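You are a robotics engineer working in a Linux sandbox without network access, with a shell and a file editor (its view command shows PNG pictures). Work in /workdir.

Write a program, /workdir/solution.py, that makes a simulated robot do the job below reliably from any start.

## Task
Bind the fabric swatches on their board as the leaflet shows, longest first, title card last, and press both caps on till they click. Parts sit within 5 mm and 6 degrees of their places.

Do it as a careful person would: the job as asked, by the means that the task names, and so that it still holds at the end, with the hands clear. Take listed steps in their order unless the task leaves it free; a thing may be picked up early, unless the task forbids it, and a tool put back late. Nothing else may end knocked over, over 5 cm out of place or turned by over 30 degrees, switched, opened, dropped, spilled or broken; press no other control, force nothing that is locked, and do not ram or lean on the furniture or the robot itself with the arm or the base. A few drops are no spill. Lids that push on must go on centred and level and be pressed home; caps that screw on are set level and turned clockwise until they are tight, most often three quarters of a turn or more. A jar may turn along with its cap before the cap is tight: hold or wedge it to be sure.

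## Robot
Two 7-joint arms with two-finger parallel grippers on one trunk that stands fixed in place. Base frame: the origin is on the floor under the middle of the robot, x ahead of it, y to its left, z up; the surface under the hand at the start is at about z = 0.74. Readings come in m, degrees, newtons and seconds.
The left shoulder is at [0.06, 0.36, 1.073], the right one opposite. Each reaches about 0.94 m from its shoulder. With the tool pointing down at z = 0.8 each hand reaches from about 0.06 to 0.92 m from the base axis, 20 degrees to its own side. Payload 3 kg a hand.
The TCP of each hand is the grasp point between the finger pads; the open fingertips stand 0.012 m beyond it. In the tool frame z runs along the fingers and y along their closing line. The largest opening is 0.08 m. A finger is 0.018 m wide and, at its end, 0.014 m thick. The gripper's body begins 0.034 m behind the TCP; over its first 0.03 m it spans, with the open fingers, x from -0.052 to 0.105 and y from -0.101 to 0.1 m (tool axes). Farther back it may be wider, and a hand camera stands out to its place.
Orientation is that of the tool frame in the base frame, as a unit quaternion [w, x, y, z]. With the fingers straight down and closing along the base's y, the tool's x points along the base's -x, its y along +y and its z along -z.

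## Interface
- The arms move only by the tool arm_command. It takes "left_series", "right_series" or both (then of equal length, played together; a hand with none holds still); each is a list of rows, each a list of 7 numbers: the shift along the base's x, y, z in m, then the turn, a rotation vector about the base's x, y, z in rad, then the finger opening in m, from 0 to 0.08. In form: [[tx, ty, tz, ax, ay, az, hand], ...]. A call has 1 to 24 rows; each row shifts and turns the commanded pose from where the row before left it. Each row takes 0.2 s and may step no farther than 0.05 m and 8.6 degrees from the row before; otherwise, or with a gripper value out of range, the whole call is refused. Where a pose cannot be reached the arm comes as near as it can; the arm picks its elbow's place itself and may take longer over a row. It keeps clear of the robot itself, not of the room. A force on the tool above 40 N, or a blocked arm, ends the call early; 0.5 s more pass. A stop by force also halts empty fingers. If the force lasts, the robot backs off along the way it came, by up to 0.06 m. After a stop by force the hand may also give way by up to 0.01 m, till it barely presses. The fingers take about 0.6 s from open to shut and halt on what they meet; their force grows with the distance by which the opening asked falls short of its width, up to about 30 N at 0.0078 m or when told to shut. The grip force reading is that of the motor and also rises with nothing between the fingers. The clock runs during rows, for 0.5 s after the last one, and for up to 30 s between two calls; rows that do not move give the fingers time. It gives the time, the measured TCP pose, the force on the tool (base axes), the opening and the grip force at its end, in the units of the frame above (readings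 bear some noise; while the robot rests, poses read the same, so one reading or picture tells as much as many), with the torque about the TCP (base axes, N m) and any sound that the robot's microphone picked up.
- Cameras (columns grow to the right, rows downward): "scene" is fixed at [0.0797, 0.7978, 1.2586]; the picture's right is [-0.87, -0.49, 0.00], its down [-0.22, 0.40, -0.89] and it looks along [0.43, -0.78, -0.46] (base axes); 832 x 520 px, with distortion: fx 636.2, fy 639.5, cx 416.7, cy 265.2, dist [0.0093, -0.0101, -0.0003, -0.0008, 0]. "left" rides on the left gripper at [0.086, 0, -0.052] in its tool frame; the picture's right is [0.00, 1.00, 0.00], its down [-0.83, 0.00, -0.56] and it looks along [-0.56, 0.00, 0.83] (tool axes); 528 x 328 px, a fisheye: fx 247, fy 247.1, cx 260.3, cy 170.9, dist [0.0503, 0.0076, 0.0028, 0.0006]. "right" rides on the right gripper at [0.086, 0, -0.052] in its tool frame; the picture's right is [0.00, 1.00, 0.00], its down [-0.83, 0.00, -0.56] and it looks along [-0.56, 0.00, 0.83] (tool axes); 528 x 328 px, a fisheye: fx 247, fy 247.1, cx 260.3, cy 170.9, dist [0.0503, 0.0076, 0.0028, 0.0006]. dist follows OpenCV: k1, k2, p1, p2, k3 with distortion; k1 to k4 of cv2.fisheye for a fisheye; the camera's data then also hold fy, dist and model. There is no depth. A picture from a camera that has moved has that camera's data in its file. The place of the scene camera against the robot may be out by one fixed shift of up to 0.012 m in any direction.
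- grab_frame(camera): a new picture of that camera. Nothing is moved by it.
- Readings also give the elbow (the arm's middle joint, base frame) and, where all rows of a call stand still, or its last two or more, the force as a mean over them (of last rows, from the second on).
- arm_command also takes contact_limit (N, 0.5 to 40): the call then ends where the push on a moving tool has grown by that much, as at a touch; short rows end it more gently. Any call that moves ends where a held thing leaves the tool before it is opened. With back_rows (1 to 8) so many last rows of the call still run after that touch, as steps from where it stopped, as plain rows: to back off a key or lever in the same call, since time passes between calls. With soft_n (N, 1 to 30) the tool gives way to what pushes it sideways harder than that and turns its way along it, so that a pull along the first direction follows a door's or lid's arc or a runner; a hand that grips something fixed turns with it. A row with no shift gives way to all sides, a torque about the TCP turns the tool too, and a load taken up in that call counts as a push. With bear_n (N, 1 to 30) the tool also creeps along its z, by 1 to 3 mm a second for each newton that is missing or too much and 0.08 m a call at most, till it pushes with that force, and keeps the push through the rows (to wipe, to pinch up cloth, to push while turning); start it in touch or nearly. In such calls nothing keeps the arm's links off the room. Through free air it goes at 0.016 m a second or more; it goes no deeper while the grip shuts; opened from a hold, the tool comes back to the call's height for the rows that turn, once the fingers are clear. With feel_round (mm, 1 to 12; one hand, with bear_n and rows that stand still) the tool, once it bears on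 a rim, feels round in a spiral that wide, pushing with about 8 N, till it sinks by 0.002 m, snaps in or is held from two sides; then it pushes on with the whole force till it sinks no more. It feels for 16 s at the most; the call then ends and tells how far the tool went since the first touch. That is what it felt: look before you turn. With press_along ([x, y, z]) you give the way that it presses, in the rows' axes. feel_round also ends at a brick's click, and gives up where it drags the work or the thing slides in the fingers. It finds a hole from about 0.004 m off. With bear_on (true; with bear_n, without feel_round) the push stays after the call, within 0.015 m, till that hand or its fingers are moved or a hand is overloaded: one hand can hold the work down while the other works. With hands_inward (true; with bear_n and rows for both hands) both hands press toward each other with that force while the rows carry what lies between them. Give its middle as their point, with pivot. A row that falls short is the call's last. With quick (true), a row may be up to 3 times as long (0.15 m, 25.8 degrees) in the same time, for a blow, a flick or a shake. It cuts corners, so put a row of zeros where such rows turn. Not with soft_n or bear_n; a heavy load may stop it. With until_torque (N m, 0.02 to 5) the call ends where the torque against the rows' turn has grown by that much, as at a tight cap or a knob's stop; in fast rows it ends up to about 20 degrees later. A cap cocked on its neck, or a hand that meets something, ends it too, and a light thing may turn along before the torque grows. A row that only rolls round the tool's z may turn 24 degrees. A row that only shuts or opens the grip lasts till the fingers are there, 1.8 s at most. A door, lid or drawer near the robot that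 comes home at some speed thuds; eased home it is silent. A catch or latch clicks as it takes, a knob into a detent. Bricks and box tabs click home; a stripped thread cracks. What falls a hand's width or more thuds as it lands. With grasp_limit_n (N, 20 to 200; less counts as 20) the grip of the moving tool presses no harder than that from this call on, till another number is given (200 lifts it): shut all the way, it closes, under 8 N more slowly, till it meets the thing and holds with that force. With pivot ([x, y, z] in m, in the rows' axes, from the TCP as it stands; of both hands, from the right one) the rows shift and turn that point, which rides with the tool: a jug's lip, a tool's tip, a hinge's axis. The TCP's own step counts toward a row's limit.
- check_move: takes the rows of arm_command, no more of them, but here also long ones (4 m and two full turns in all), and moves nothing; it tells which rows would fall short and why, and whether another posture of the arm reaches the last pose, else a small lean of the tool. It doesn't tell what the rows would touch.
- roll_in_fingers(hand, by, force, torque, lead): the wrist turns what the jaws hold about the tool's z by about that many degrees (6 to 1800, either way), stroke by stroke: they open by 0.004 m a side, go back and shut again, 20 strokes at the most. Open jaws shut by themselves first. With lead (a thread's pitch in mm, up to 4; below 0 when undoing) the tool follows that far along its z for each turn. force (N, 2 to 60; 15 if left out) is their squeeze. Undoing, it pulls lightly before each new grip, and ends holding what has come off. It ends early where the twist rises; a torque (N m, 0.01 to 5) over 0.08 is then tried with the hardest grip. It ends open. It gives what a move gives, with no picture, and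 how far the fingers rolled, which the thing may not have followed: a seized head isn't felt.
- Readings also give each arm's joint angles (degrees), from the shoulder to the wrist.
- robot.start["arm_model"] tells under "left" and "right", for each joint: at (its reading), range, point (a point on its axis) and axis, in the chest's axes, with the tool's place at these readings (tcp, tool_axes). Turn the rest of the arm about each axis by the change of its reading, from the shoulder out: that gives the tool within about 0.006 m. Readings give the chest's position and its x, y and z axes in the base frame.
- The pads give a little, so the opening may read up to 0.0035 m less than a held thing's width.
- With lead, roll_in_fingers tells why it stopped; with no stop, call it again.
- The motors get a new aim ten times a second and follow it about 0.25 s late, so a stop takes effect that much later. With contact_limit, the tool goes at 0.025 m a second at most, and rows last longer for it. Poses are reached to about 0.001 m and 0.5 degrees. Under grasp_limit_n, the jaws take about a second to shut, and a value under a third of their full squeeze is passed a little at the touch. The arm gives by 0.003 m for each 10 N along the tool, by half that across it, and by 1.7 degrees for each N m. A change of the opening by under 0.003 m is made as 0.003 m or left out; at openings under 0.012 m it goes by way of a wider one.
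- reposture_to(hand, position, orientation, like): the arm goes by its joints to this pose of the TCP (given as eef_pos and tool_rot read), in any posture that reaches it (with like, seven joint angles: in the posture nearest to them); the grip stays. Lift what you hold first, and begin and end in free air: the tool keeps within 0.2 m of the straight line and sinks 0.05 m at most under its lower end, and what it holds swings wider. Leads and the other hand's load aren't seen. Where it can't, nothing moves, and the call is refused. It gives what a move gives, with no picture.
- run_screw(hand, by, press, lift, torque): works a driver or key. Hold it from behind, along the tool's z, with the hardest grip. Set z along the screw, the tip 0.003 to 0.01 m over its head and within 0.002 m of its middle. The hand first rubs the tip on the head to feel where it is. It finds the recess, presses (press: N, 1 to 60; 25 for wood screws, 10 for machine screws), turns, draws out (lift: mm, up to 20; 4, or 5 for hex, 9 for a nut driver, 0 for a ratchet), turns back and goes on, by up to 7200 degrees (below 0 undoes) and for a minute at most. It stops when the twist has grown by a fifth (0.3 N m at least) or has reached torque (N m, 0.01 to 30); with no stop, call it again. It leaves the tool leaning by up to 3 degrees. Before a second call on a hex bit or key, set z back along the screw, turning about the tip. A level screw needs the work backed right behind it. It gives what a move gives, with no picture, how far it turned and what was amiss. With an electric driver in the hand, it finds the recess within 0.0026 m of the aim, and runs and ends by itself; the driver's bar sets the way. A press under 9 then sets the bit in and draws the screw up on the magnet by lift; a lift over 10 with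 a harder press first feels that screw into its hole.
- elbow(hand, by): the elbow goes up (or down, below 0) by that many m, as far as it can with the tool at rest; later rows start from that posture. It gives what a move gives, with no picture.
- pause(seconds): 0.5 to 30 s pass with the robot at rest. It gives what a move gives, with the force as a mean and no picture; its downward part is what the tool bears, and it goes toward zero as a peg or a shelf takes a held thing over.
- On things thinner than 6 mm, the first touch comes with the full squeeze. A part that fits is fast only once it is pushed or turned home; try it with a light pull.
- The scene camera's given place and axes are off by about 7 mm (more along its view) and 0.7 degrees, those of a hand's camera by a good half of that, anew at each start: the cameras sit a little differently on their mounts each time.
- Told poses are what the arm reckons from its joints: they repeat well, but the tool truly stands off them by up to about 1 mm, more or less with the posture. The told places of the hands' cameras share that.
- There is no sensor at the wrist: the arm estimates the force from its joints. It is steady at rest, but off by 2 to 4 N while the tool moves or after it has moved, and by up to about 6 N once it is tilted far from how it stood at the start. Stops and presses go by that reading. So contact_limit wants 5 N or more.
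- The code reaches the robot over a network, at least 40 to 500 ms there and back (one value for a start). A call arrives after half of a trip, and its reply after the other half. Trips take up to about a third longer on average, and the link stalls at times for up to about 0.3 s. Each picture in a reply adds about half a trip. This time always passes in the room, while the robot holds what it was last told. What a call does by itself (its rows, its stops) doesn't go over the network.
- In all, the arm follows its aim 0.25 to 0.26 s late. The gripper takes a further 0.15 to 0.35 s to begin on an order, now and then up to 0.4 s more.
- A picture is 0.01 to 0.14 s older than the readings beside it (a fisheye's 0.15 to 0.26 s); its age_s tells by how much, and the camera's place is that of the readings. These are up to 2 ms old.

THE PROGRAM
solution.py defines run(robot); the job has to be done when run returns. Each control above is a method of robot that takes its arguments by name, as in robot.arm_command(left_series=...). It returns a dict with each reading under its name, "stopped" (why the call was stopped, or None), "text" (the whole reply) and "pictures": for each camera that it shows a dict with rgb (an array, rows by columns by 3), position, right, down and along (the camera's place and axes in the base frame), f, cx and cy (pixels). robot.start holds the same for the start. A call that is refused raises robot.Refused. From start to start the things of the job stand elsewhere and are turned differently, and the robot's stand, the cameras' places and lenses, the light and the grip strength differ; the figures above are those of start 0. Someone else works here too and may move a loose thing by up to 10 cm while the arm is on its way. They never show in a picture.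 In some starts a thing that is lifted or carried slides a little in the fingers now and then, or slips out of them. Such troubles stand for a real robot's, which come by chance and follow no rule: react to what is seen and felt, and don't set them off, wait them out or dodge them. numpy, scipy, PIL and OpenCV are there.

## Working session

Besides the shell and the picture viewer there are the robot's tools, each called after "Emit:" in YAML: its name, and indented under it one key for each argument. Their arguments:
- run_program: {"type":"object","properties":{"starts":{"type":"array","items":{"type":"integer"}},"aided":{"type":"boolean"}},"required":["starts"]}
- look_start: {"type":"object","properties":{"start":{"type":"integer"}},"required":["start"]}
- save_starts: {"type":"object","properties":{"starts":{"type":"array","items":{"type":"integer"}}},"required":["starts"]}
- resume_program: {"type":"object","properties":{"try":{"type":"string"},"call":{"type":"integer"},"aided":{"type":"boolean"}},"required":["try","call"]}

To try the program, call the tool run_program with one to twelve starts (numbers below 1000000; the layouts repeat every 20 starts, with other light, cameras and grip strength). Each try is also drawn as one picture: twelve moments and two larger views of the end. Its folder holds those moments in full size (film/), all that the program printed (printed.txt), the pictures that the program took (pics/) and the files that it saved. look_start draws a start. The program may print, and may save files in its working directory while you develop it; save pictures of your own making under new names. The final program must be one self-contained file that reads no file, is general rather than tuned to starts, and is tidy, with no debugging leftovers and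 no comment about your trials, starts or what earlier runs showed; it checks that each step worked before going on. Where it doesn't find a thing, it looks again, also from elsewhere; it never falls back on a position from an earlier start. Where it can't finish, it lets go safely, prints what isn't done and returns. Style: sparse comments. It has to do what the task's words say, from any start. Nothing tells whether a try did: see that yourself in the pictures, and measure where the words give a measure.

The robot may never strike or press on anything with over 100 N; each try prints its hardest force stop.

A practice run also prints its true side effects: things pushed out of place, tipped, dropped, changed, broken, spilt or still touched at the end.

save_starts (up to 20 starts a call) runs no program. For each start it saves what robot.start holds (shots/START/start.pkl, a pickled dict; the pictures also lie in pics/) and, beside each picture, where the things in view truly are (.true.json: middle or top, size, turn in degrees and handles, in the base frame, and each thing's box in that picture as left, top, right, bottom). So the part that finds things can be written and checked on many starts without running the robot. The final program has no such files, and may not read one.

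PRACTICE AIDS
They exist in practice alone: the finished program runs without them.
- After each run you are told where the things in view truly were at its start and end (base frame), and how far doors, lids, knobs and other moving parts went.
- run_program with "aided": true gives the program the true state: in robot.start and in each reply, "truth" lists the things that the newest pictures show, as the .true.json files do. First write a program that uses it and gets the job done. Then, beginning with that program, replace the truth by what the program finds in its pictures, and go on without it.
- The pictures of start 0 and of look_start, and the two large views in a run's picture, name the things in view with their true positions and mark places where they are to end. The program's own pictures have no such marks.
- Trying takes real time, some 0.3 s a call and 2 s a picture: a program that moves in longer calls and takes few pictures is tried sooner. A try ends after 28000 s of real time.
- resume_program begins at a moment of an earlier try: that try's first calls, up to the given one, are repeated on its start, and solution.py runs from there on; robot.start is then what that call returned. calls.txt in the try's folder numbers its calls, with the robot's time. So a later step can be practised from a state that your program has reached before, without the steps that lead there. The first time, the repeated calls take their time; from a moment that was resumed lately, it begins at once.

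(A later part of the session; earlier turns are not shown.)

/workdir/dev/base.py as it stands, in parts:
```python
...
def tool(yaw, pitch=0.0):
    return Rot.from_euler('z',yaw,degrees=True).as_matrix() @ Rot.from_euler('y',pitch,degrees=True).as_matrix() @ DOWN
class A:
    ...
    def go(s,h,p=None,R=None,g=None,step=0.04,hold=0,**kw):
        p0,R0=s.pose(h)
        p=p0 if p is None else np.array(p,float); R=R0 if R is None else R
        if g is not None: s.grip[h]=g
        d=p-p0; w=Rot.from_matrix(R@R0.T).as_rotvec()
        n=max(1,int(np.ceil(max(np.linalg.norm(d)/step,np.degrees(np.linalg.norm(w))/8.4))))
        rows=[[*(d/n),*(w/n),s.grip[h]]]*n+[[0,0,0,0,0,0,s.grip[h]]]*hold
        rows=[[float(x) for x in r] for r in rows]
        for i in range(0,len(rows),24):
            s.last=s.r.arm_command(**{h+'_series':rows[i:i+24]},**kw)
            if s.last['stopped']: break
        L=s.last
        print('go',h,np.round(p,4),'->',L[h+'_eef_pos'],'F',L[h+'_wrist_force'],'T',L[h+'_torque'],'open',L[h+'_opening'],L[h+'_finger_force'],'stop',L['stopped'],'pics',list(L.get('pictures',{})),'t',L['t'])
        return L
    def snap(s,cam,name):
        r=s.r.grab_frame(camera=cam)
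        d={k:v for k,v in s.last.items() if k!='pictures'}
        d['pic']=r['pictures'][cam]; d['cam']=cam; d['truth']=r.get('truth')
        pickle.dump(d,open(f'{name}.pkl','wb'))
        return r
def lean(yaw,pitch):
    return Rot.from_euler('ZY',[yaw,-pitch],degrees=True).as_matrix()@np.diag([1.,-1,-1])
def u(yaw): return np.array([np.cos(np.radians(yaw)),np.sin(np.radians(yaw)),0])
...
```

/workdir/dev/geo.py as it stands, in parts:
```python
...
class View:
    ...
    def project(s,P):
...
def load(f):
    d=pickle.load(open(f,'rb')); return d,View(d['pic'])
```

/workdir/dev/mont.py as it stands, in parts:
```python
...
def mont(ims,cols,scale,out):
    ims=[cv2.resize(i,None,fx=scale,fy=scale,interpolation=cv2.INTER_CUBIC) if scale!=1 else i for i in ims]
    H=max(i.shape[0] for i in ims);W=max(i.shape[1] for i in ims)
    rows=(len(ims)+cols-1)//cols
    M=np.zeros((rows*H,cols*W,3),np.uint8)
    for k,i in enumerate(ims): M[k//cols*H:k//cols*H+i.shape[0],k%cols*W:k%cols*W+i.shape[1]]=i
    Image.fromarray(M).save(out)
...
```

View /workdir/pics/a.png

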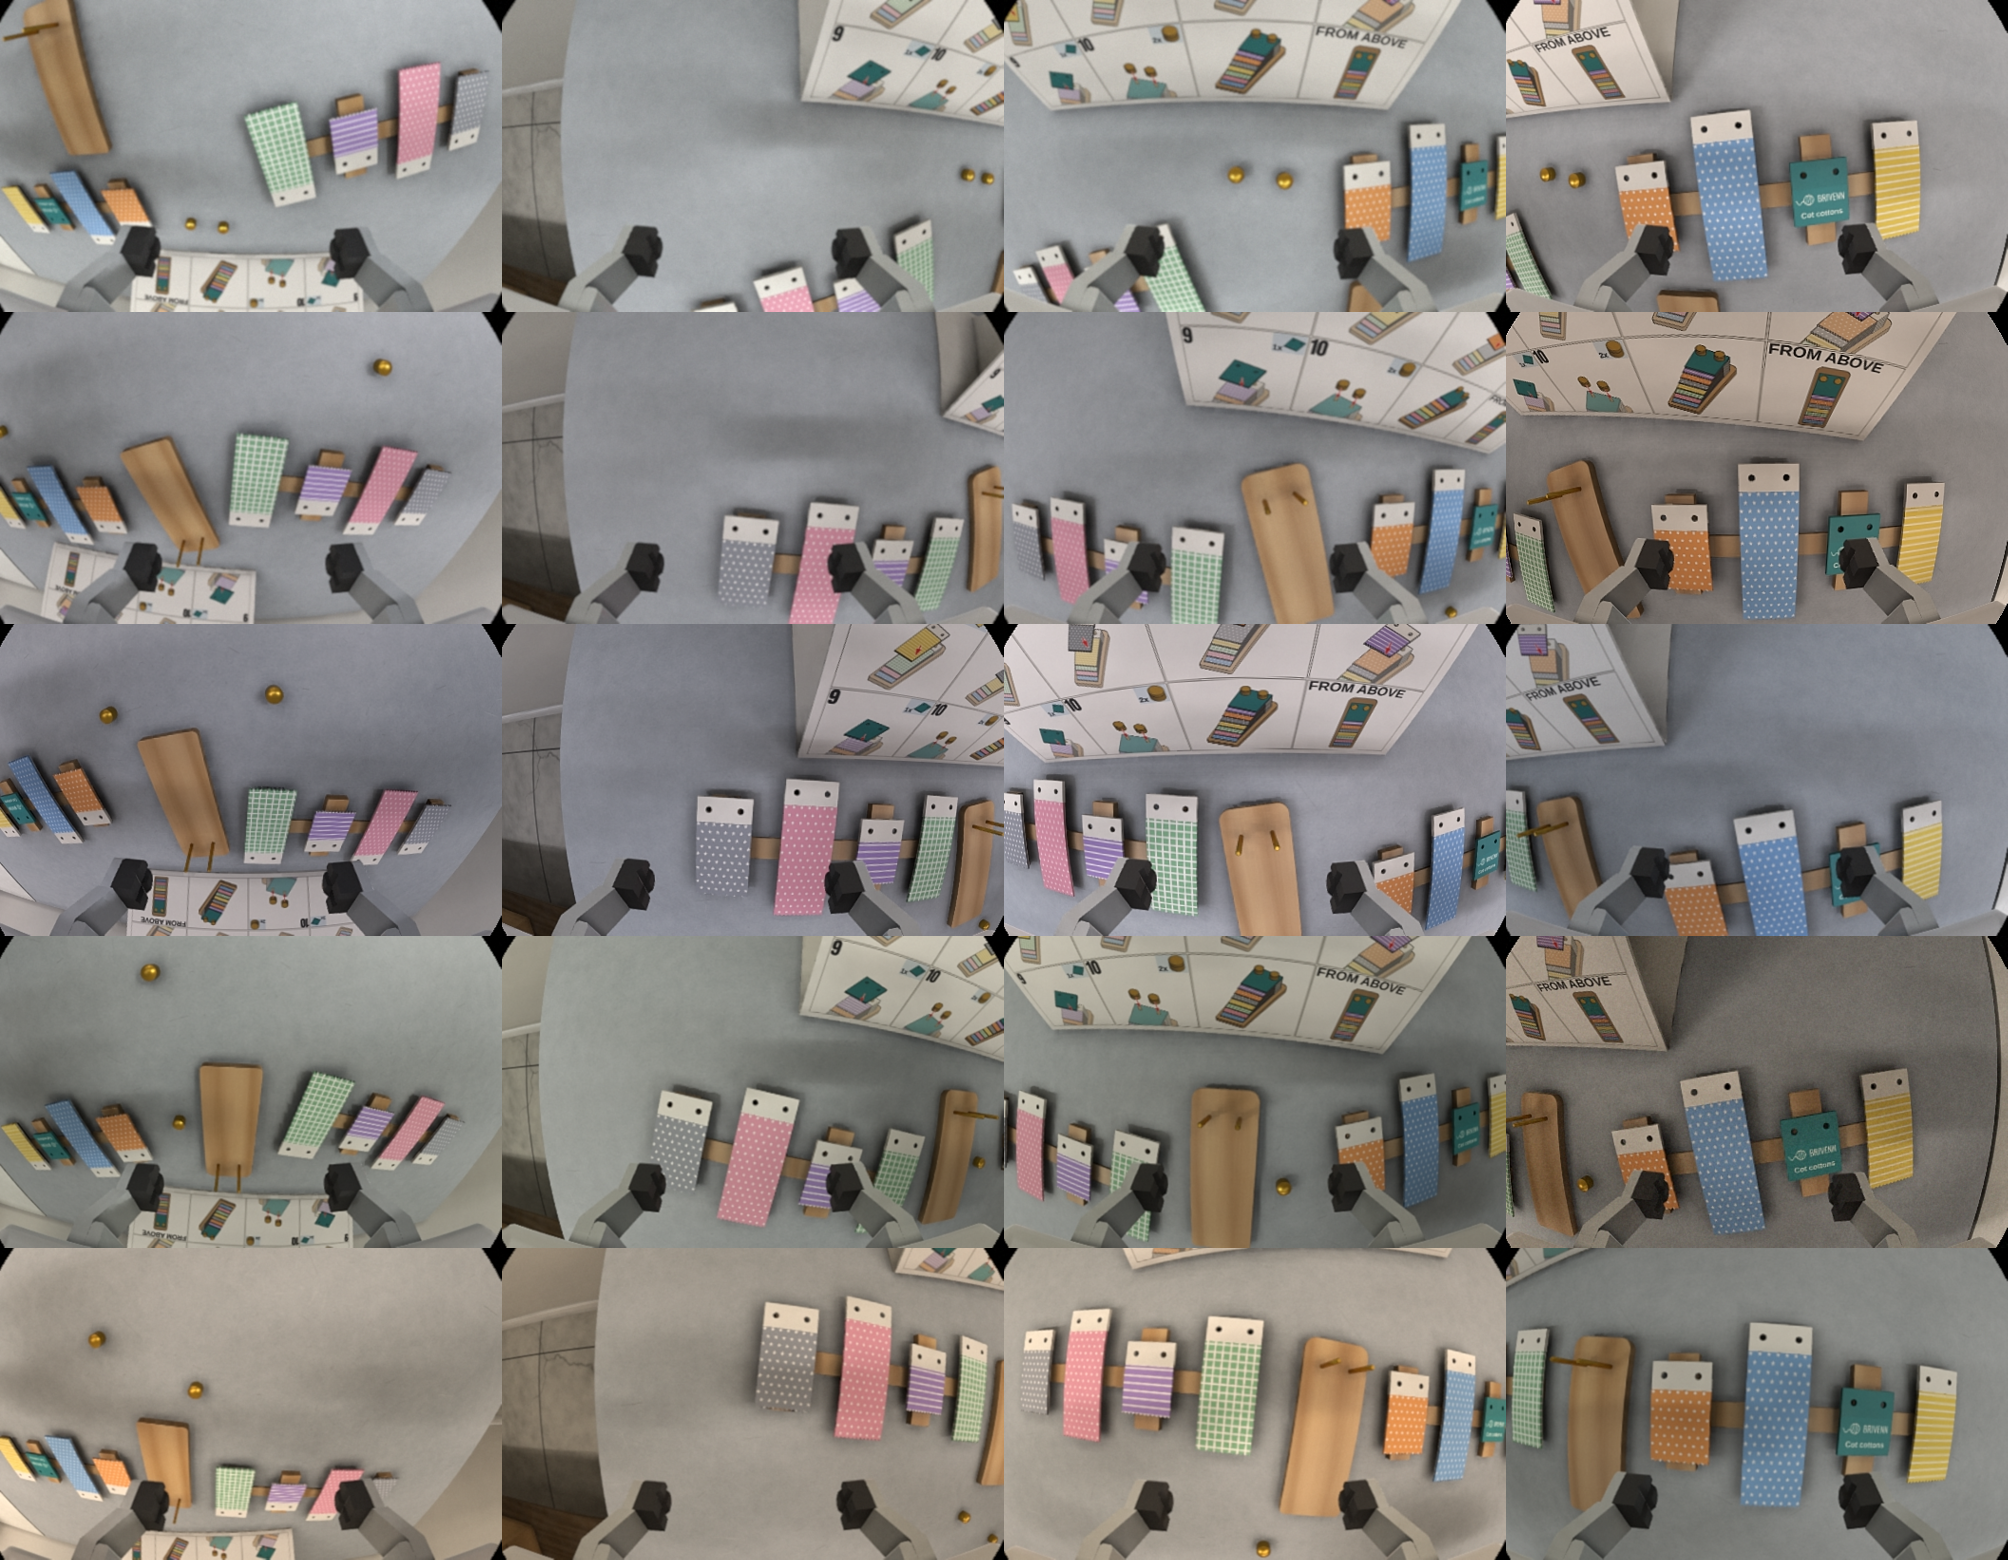

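```bash
cd /workdir; sed -i "s/^        print('go'/        log('go'/" dev/base.py; cat >> dev/base.py <<'EOF'
def log(*a):
    print(*a,file=open('log.txt','a'))
EOF
cat dev/base.py > solution.py; cat >> solution.py <<'EOF'
def run(robot):
    a=A(robot)
    a.go('right',[0.48,-0.40,0.98],tool(0))
    c=robot.start['pictures']['scene']
    if abs(c['position'][2]-1.0942)<0.001:
        az=np.degrees(np.arctan2(c['along'][1],c['along'][0]))
        p=np.array(c['position'])+u(az)*0.42-Z*0.05
        a.go('left',p,tool(az+90),hold=2); a.snap('scene','h0')
        a.go('left',p,tool(az),hold=2); a.snap('scene','h1')
        a.go('left',p,tool(az),g=0.02,hold=6); a.snap('scene','h2')
        a.go('left',p,tool(az-90),g=0.08,hold=4); a.snap('scene','h3')
        return
    for h,s in (('left',1),('right',-1)):
        a.go(h,[0.50,s*0.09,0.93],tool(0),hold=2); a.snap(h,h+'0')
        a.go(h,[0.50,s*0.36,0.93],tool(0),hold=2); a.snap(h,h+'1')
        a.go(h,[0.58,s*0.36,0.92],tool(-90*s))
        a.go(h,[0.68,s*0.36,0.90],lean(0,30),hold=2); a.snap(h,h+'2')
        a.go(h,[0.68,s*0.20,0.88],lean(0,30),hold=2); a.snap(h,h+'3')
        a.go(h,[0.68,s*0.04,0.90],lean(0,30),hold=2); a.snap(h,h+'4')
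        a.go(h,[0.58,s*0.45,0.95],lean(0,15),hold=2)
EOF
```

```text
(no output)
```

Emit:
run_program:
  starts: [4,12,15,16,19]
  aided: true

```text
start 4: the program ran to its end; ended at 15 s after 9 calls; force stops 0; side effects: none; picture: runs/007_start4/film.png
truly, at the start (base frame, m): swatch board middle [0.615, 0.049, 0.771], turned -87.0 degrees; fabric swatch middle [0.721, -0.126, 0.753], turned -91.0 degrees; fabric swatch middle [0.705, 0.37, 0.753], turned -84.0 degrees; fabric swatch middle [0.721, 0.197, 0.753], turned -84.0 degrees; fabric swatch middle [0.719, -0.3, 0.753], turned -91.0 degrees; fabric swatch middle [0.696, 0.457, 0.753], turned -84.0 degrees; fabric swatch middle [0.722, -0.039, 0.753], turned -91.0 degrees; fabric swatch middle [0.713, 0.283, 0.753], turned -84.0 degrees; title card middle [0.72, -0.213, 0.753], turned -91.0 degrees; brass cap middle [0.528, -0.079, 0.748], turned 5.0 degrees; brass cap middle [0.476, -0.036, 0.748], turned -89.0 degrees; card rest middle [0.709, 0.327, 0.745], turned -84.0 degrees; card rest middle [0.721, -0.17, 0.745], turned -91.0 degrees
truly, at the end (base frame, m): swatch board middle [0.615, 0.049, 0.771], turned -87.0 degrees; fabric swatch middle [0.721, -0.126, 0.753], turned -91.0 degrees; fabric swatch middle [0.705, 0.37, 0.753], turned -84.0 degrees; fabric swatch middle [0.721, 0.197, 0.753], turned -84.0 degrees; fabric swatch middle [0.719, -0.3, 0.753], turned -91.0 degrees; fabric swatch middle [0.696, 0.457, 0.753], turned -84.0 degrees; fabric swatch middle [0.722, -0.039, 0.753], turned -91.0 degrees; fabric swatch middle [0.713, 0.283, 0.753], turned -84.0 degrees; title card middle [0.72, -0.213, 0.753], turned -91.0 degrees; brass cap middle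 [0.528, -0.079, 0.748], turned 5.0 degrees; brass cap middle [0.476, -0.036, 0.748], turned -89.0 degrees; folded bib middle [0.55, -0.68, 0.748], turned 3.0 degrees; card rest middle [0.721, -0.17, 0.745], turned -91.0 degrees; mitten pack middle [0.69, -0.68, 0.748], turned -4.0 degrees; card rest middle [0.709, 0.327, 0.745], turned -84.0 degrees

start 12: the program ran to its end; ended at 44 s after 25 calls; force stops 0; side effects: none; picture: runs/007_start12/film.png
truly, at the start (base frame, m): swatch board middle [0.737, 0.052, 0.771], turned 85.0 degrees; fabric swatch middle [0.724, -0.131, 0.753], turned -90.0 degrees; fabric swatch middle [0.703, 0.33, 0.753], turned -101.0 degrees; fabric swatch middle [0.669, 0.159, 0.753], turned -101.0 degrees; fabric swatch middle [0.724, -0.305, 0.753], turned -90.0 degrees; fabric swatch middle [0.72, 0.415, 0.753], turned -101.0 degrees; fabric swatch middle [0.724, -0.044, 0.753], turned -90.0 degrees; fabric swatch middle [0.686, 0.245, 0.753], turned -101.0 degrees; title card middle [0.724, -0.218, 0.753], turned -90.0 degrees; brass cap middle [0.52, 0.287, 0.748], turned 109.0 degrees; brass cap middle [0.606, -0.048, 0.748], turned -140.0 degrees; card rest middle [0.724, -0.174, 0.745], turned -90.0 degrees; card rest middle [0.695, 0.287, 0.745], turned -101.0 degrees; swatch leaflet middle [0.959, 0.053, 0.873], turned -92.0 degrees
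truly, at the end (base frame, m): swatch board middle [0.737, 0.052, 0.771], turned 85.0 degrees; fabric swatch middle [0.724, -0.131, 0.753], turned -90.0 degrees; fabric swatch middle [0.703, 0.33, 0.753], turned -101.0 degrees; fabric swatch middle [0.669, 0.159, 0.753], turned -101.0 degrees; fabric swatch middle [0.724, -0.305, 0.753], turned -90.0 degrees; fabric swatch middle [0.72, 0.415, 0.753], turned -101.0 degrees; fabric swatch middle [0.724, -0.044, 0.753], turned -90.0 degrees; fabric swatch middle [0.686, 0.245, 0.753], turned -101.0 degrees; title card middle [0.724, -0.218, 0.753], turned -90.0 degrees; brass cap middle [0.52, 0.287, 0.748], turned 109.0 degrees; brass cap middle [0.606, -0.048, 0.748], turned -140.0 degrees; card rest middle [0.695, 0.287, 0.745], turned -101.0 degrees; mitten pack middle [0.64, -0.73, 0.748], turned -4.0 degrees; folded bib middle [0.5, -0.73, 0.748], turned 3.0 degrees; card rest middle [0.724, -0.174, 0.745], turned -90.0 degrees; teal mailer left inner wall middle [0.538, -0.836, 0.741], turned to 0.0 degrees (shut 90.0, open 0.0)
truly, parts that move: teal mailer left inner wall turns from 90 (shut) to 0 (open) degrees: 0 at the start, 0 to 0 on the way, 0 at the end

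start 15: the program ran to its end; ended at 39 s after 25 calls; force stops 0; side effects: none; picture: runs/007_start15/film.png
truly, at the start (base frame, m): swatch board middle [0.694, 0.103, 0.771], turned 95.0 degrees; fabric swatch middle [0.611, -0.097, 0.753], turned -77.0 degrees; fabric swatch middle [0.802, 0.391, 0.753], turned -87.0 degrees; fabric swatch middle [0.81, 0.217, 0.753], turned -87.0 degrees; fabric swatch middle [0.65, -0.267, 0.753], turned -77.0 degrees; fabric swatch middle [0.799, 0.478, 0.753], turned -87.0 degrees; fabric swatch middle [0.592, -0.012, 0.753], turned -77.0 degrees; fabric swatch middle [0.806, 0.304, 0.753], turned -87.0 degrees; title card middle [0.631, -0.182, 0.753], turned -77.0 degrees; brass cap middle [0.536, 0.116, 0.748], turned 67.0 degrees; brass cap middle [0.554, 0.161, 0.748], turned 65.0 degrees; card rest middle [0.621, -0.139, 0.745], turned -77.0 degrees; card rest middle [0.804, 0.348, 0.745], turned -87.0 degrees
truly, at the end (base frame, m): swatch board middle [0.694, 0.103, 0.771], turned 95.0 degrees; fabric swatch middle [0.611, -0.097, 0.753], turned -77.0 degrees; fabric swatch middle [0.802, 0.391, 0.753], turned -87.0 degrees; fabric swatch middle [0.81, 0.217, 0.753], turned -87.0 degrees; fabric swatch middle [0.65, -0.267, 0.753], turned -77.0 degrees; fabric swatch middle [0.799, 0.478, 0.753], turned -87.0 degrees; fabric swatch middle [0.592, -0.012, 0.753], turned -77.0 degrees; fabric swatch middle [0.806, 0.304, 0.753], turned -87.0 degrees; title card middle [0.631, -0.182, 0.753], turned -77.0 degrees; brass cap middle [0.536, 0.116, 0.748], turned 67.0 degrees; brass cap middle [0.554, 0.161, 0.748], turned 65.0 degrees; folded bib middle [0.55, -0.68, 0.748], turned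 3.0 degrees; card rest middle [0.804, 0.348, 0.745], turned -87.0 degrees; mitten pack middle [0.69, -0.68, 0.748], turned -4.0 degrees; card rest middle [0.621, -0.139, 0.745], turned -77.0 degrees; teal mailer left inner wall middle [0.588, -0.786, 0.741], turned to 0.0 degrees (shut 90.0, open 0.0)
truly, parts that move: teal mailer left inner wall turns from 90 (shut) to 0 (open) degrees: 0 at the start, 0 to 0 on the way, 0 at the end

start 16: the program ran to its end; ended at 41 s after 25 calls; force stops 0; side effects: none; picture: runs/007_start16/film.png
truly, at the start (base frame, m): swatch board middle [0.715, 0.006, 0.771], turned -90.0 degrees; fabric swatch middle [0.606, -0.2, 0.753], turned -81.0 degrees; fabric swatch middle [0.596, 0.276, 0.753], turned -71.0 degrees; fabric swatch middle [0.652, 0.111, 0.753], turned -71.0 degrees; fabric swatch middle [0.633, -0.372, 0.753], turned -81.0 degrees; fabric swatch middle [0.568, 0.359, 0.753], turned -71.0 degrees; fabric swatch middle [0.592, -0.114, 0.753], turned -81.0 degrees; fabric swatch middle [0.624, 0.194, 0.753], turned -71.0 degrees; title card middle [0.62, -0.286, 0.753], turned -81.0 degrees; brass cap middle [0.56, -0.04, 0.748], turned 34.0 degrees; brass cap middle [0.772, -0.108, 0.748], turned 118.0 degrees; card rest middle [0.61, 0.235, 0.745], turned -71.0 degrees; card rest middle [0.613, -0.243, 0.745], turned -81.0 degrees
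truly, at the end (base frame, m): swatch board middle [0.715, 0.006, 0.771], turned -90.0 degrees; fabric swatch middle [0.606, -0.2, 0.753], turned -81.0 degrees; fabric swatch middle [0.596, 0.276, 0.753], turned -71.0 degrees; fabric swatch middle [0.652, 0.111, 0.753], turned -71.0 degrees; fabric swatch middle [0.633, -0.372, 0.753], turned -81.0 degrees; fabric swatch middle [0.568, 0.359, 0.753], turned -71.0 degrees; fabric swatch middle [0.592, -0.114, 0.753], turned -81.0 degrees; fabric swatch middle [0.624, 0.194, 0.753], turned -71.0 degrees; title card middle [0.62, -0.286, 0.753], turned -81.0 degrees; brass cap middle [0.56, -0.04, 0.748], turned 34.0 degrees; brass cap middle [0.772, -0.108, 0.748], turned 118.0 degrees; card rest middle [0.613, -0.243, 0.745], turned -81.0 degrees; card rest middle [0.61, 0.235, 0.745], turned -71.0 degrees; folded bib middle [0.55, -0.78, 0.748], turned 3.0 degrees; mitten pack middle [0.69, -0.78, 0.748], turned -4.0 degrees

start 19: the program ran to its end; ended at 43 s after 25 calls; force stops 0; side effects: none; picture: runs/007_start19/film.png
truly, at the start (base frame, m): swatch board middle [0.665, 0.14, 0.771], turned -99.0 degrees; fabric swatch middle [0.73, -0.114, 0.753], turned -77.0 degrees; fabric swatch middle [0.677, 0.416, 0.753], turned -89.0 degrees; fabric swatch middle [0.679, 0.242, 0.753], turned -89.0 degrees; fabric swatch middle [0.77, -0.284, 0.753], turned -77.0 degrees; fabric swatch middle [0.676, 0.503, 0.753], turned -89.0 degrees; fabric swatch middle [0.71, -0.03, 0.753], turned -77.0 degrees; fabric swatch middle [0.678, 0.329, 0.753], turned -89.0 degrees; title card middle [0.75, -0.199, 0.753], turned -77.0 degrees; brass cap middle [0.819, 0.089, 0.748], turned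 36.0 degrees; brass cap middle [0.543, -0.013, 0.748], turned 119.0 degrees; card rest middle [0.678, 0.372, 0.745], turned -89.0 degrees; card rest middle [0.74, -0.157, 0.745], turned -77.0 degrees
truly, at the end (base frame, m): swatch board middle [0.665, 0.14, 0.771], turned -99.0 degrees; fabric swatch middle [0.73, -0.114, 0.753], turned -77.0 degrees; fabric swatch middle [0.677, 0.416, 0.753], turned -89.0 degrees; fabric swatch middle [0.679, 0.242, 0.753], turned -89.0 degrees; fabric swatch middle [0.77, -0.284, 0.753], turned -77.0 degrees; fabric swatch middle [0.676, 0.503, 0.753], turned -89.0 degrees; fabric swatch middle [0.71, -0.03, 0.753], turned -77.0 degrees; fabric swatch middle [0.678, 0.329, 0.753], turned -89.0 degrees; title card middle [0.75, -0.199, 0.753], turned -77.0 degrees; brass cap middle [0.819, 0.089, 0.748], turned 36.0 degrees; brass cap middle [0.543, -0.013, 0.748], turned 119.0 degrees; card rest middle [0.678, 0.372, 0.745], turned -89.0 degrees; folded bib middle [0.6, -0.68, 0.748], turned 3.0 degrees; mitten pack middle [0.74, -0.68, 0.748], turned -4.0 degrees; card rest middle [0.74, -0.157, 0.745], turned -77.0 degrees; teal mailer left inner wall middle [0.638, -0.786, 0.741], turned to 0.0 degrees (shut 90.0, open 0.0)
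truly, parts that move: teal mailer left inner wall turns from 90 (shut) to 0 (open) degrees: 0 at the start, 0 to 0 on the way, 0 at the end
```

```bash
cd /workdir; cat > /tmp/t.py <<'EOF'
import sys,glob; sys.path.insert(0,'/workdir/dev')
from geo import *; from mont import mont
R=sorted(glob.glob('/workdir/runs/*_start4'))[-1]+'/'
ims=[]
for f,ax in [('h0',0),('h3',0),('h1',1),('h2',1)]:
    d,v=load(R+f+'.pkl')
    q=d['left_tool_rot'];Rt=Rot.from_quat([q[1],q[2],q[3],q[0]]).as_matrix();p=np.array(d['left_eef_pos'])
    a=np.arange(-0.13,0.13,0.0003); z=np.arange(-0.15,0.03,0.0003)
    A,Zz=np.meshgrid(a,z)
    P=p+A[...,None]*Rt[:,ax]+Zz[...,None]*Rt[:,2]
    uv=v.project(P).astype(np.float32); im=cv2.remap(v.rgb,uv[...,0],uv[...,1],cv2.INTER_CUBIC)
    for t in np.arange(-0.12,0.13,0.02):
        x=int((t+0.13)/0.0003); cv2.line(im,(x,0),(x,im.shape[0]),(255,0,0) if abs(t)<1e-6 else (0,160,255),1)
    for t in np.arange(-0.14,0.03,0.02):
        y=int((t+0.15)/0.0003); cv2.line(im,(0,y),(im.shape[1],y),(255,0,0) if abs(t)<1e-6 else (0,160,255),1)
    ims.append(im); print(Rt.T@(v.o-p))
mont(ims,2,1,'/workdir/pics/a.png')
for r in sorted(glob.glob('/workdir/runs/00[67]_start*')):
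    for f in sorted(glob.glob(r+'/*[0-4].pkl')):
        t=[x for x in pickle.load(open(f,'rb'))['truth'] if x['name']=='swatch leaflet']
        if t: print(r[-7:],t[0]['centre'],t[0]['yaw']); break
EOF
python3 /tmp/t.py
```

```text
[-0.00190374  0.42032207 -0.04958724]
[-0.00205896 -0.42015287 -0.05061153]
[ 0.42004437 -0.00064785 -0.04997959]
[ 4.20153669e-01 -4.01977905e-04 -4.95074991e-02]
_start0 [0.869, 0.092, 0.873] -91.0
_start1 [0.925, -0.029, 0.873] -81.0
start10 [1.0, -0.015, 0.873] -84.0
_start2 [0.905, 0.212, 0.873] -87.0
_start3 [0.861, -0.111, 0.873] -96.0
_start5 [0.93, -0.101, 0.873] -84.0
_start6 [0.843, 0.098, 0.873] -89.0
_start7 [0.88, 0.083, 0.873] -96.0
_start8 [0.976, 0.102, 0.873] -91.0
_start9 [0.945, 0.011, 0.873] -92.0
start12 [0.959, 0.053, 0.873] -92.0
start15 [1.014, 0.162, 0.873] -91.0
start16 [1.001, -0.101, 0.873] -86.0
start19 [1.032, 0.209, 0.873] -94.0
```

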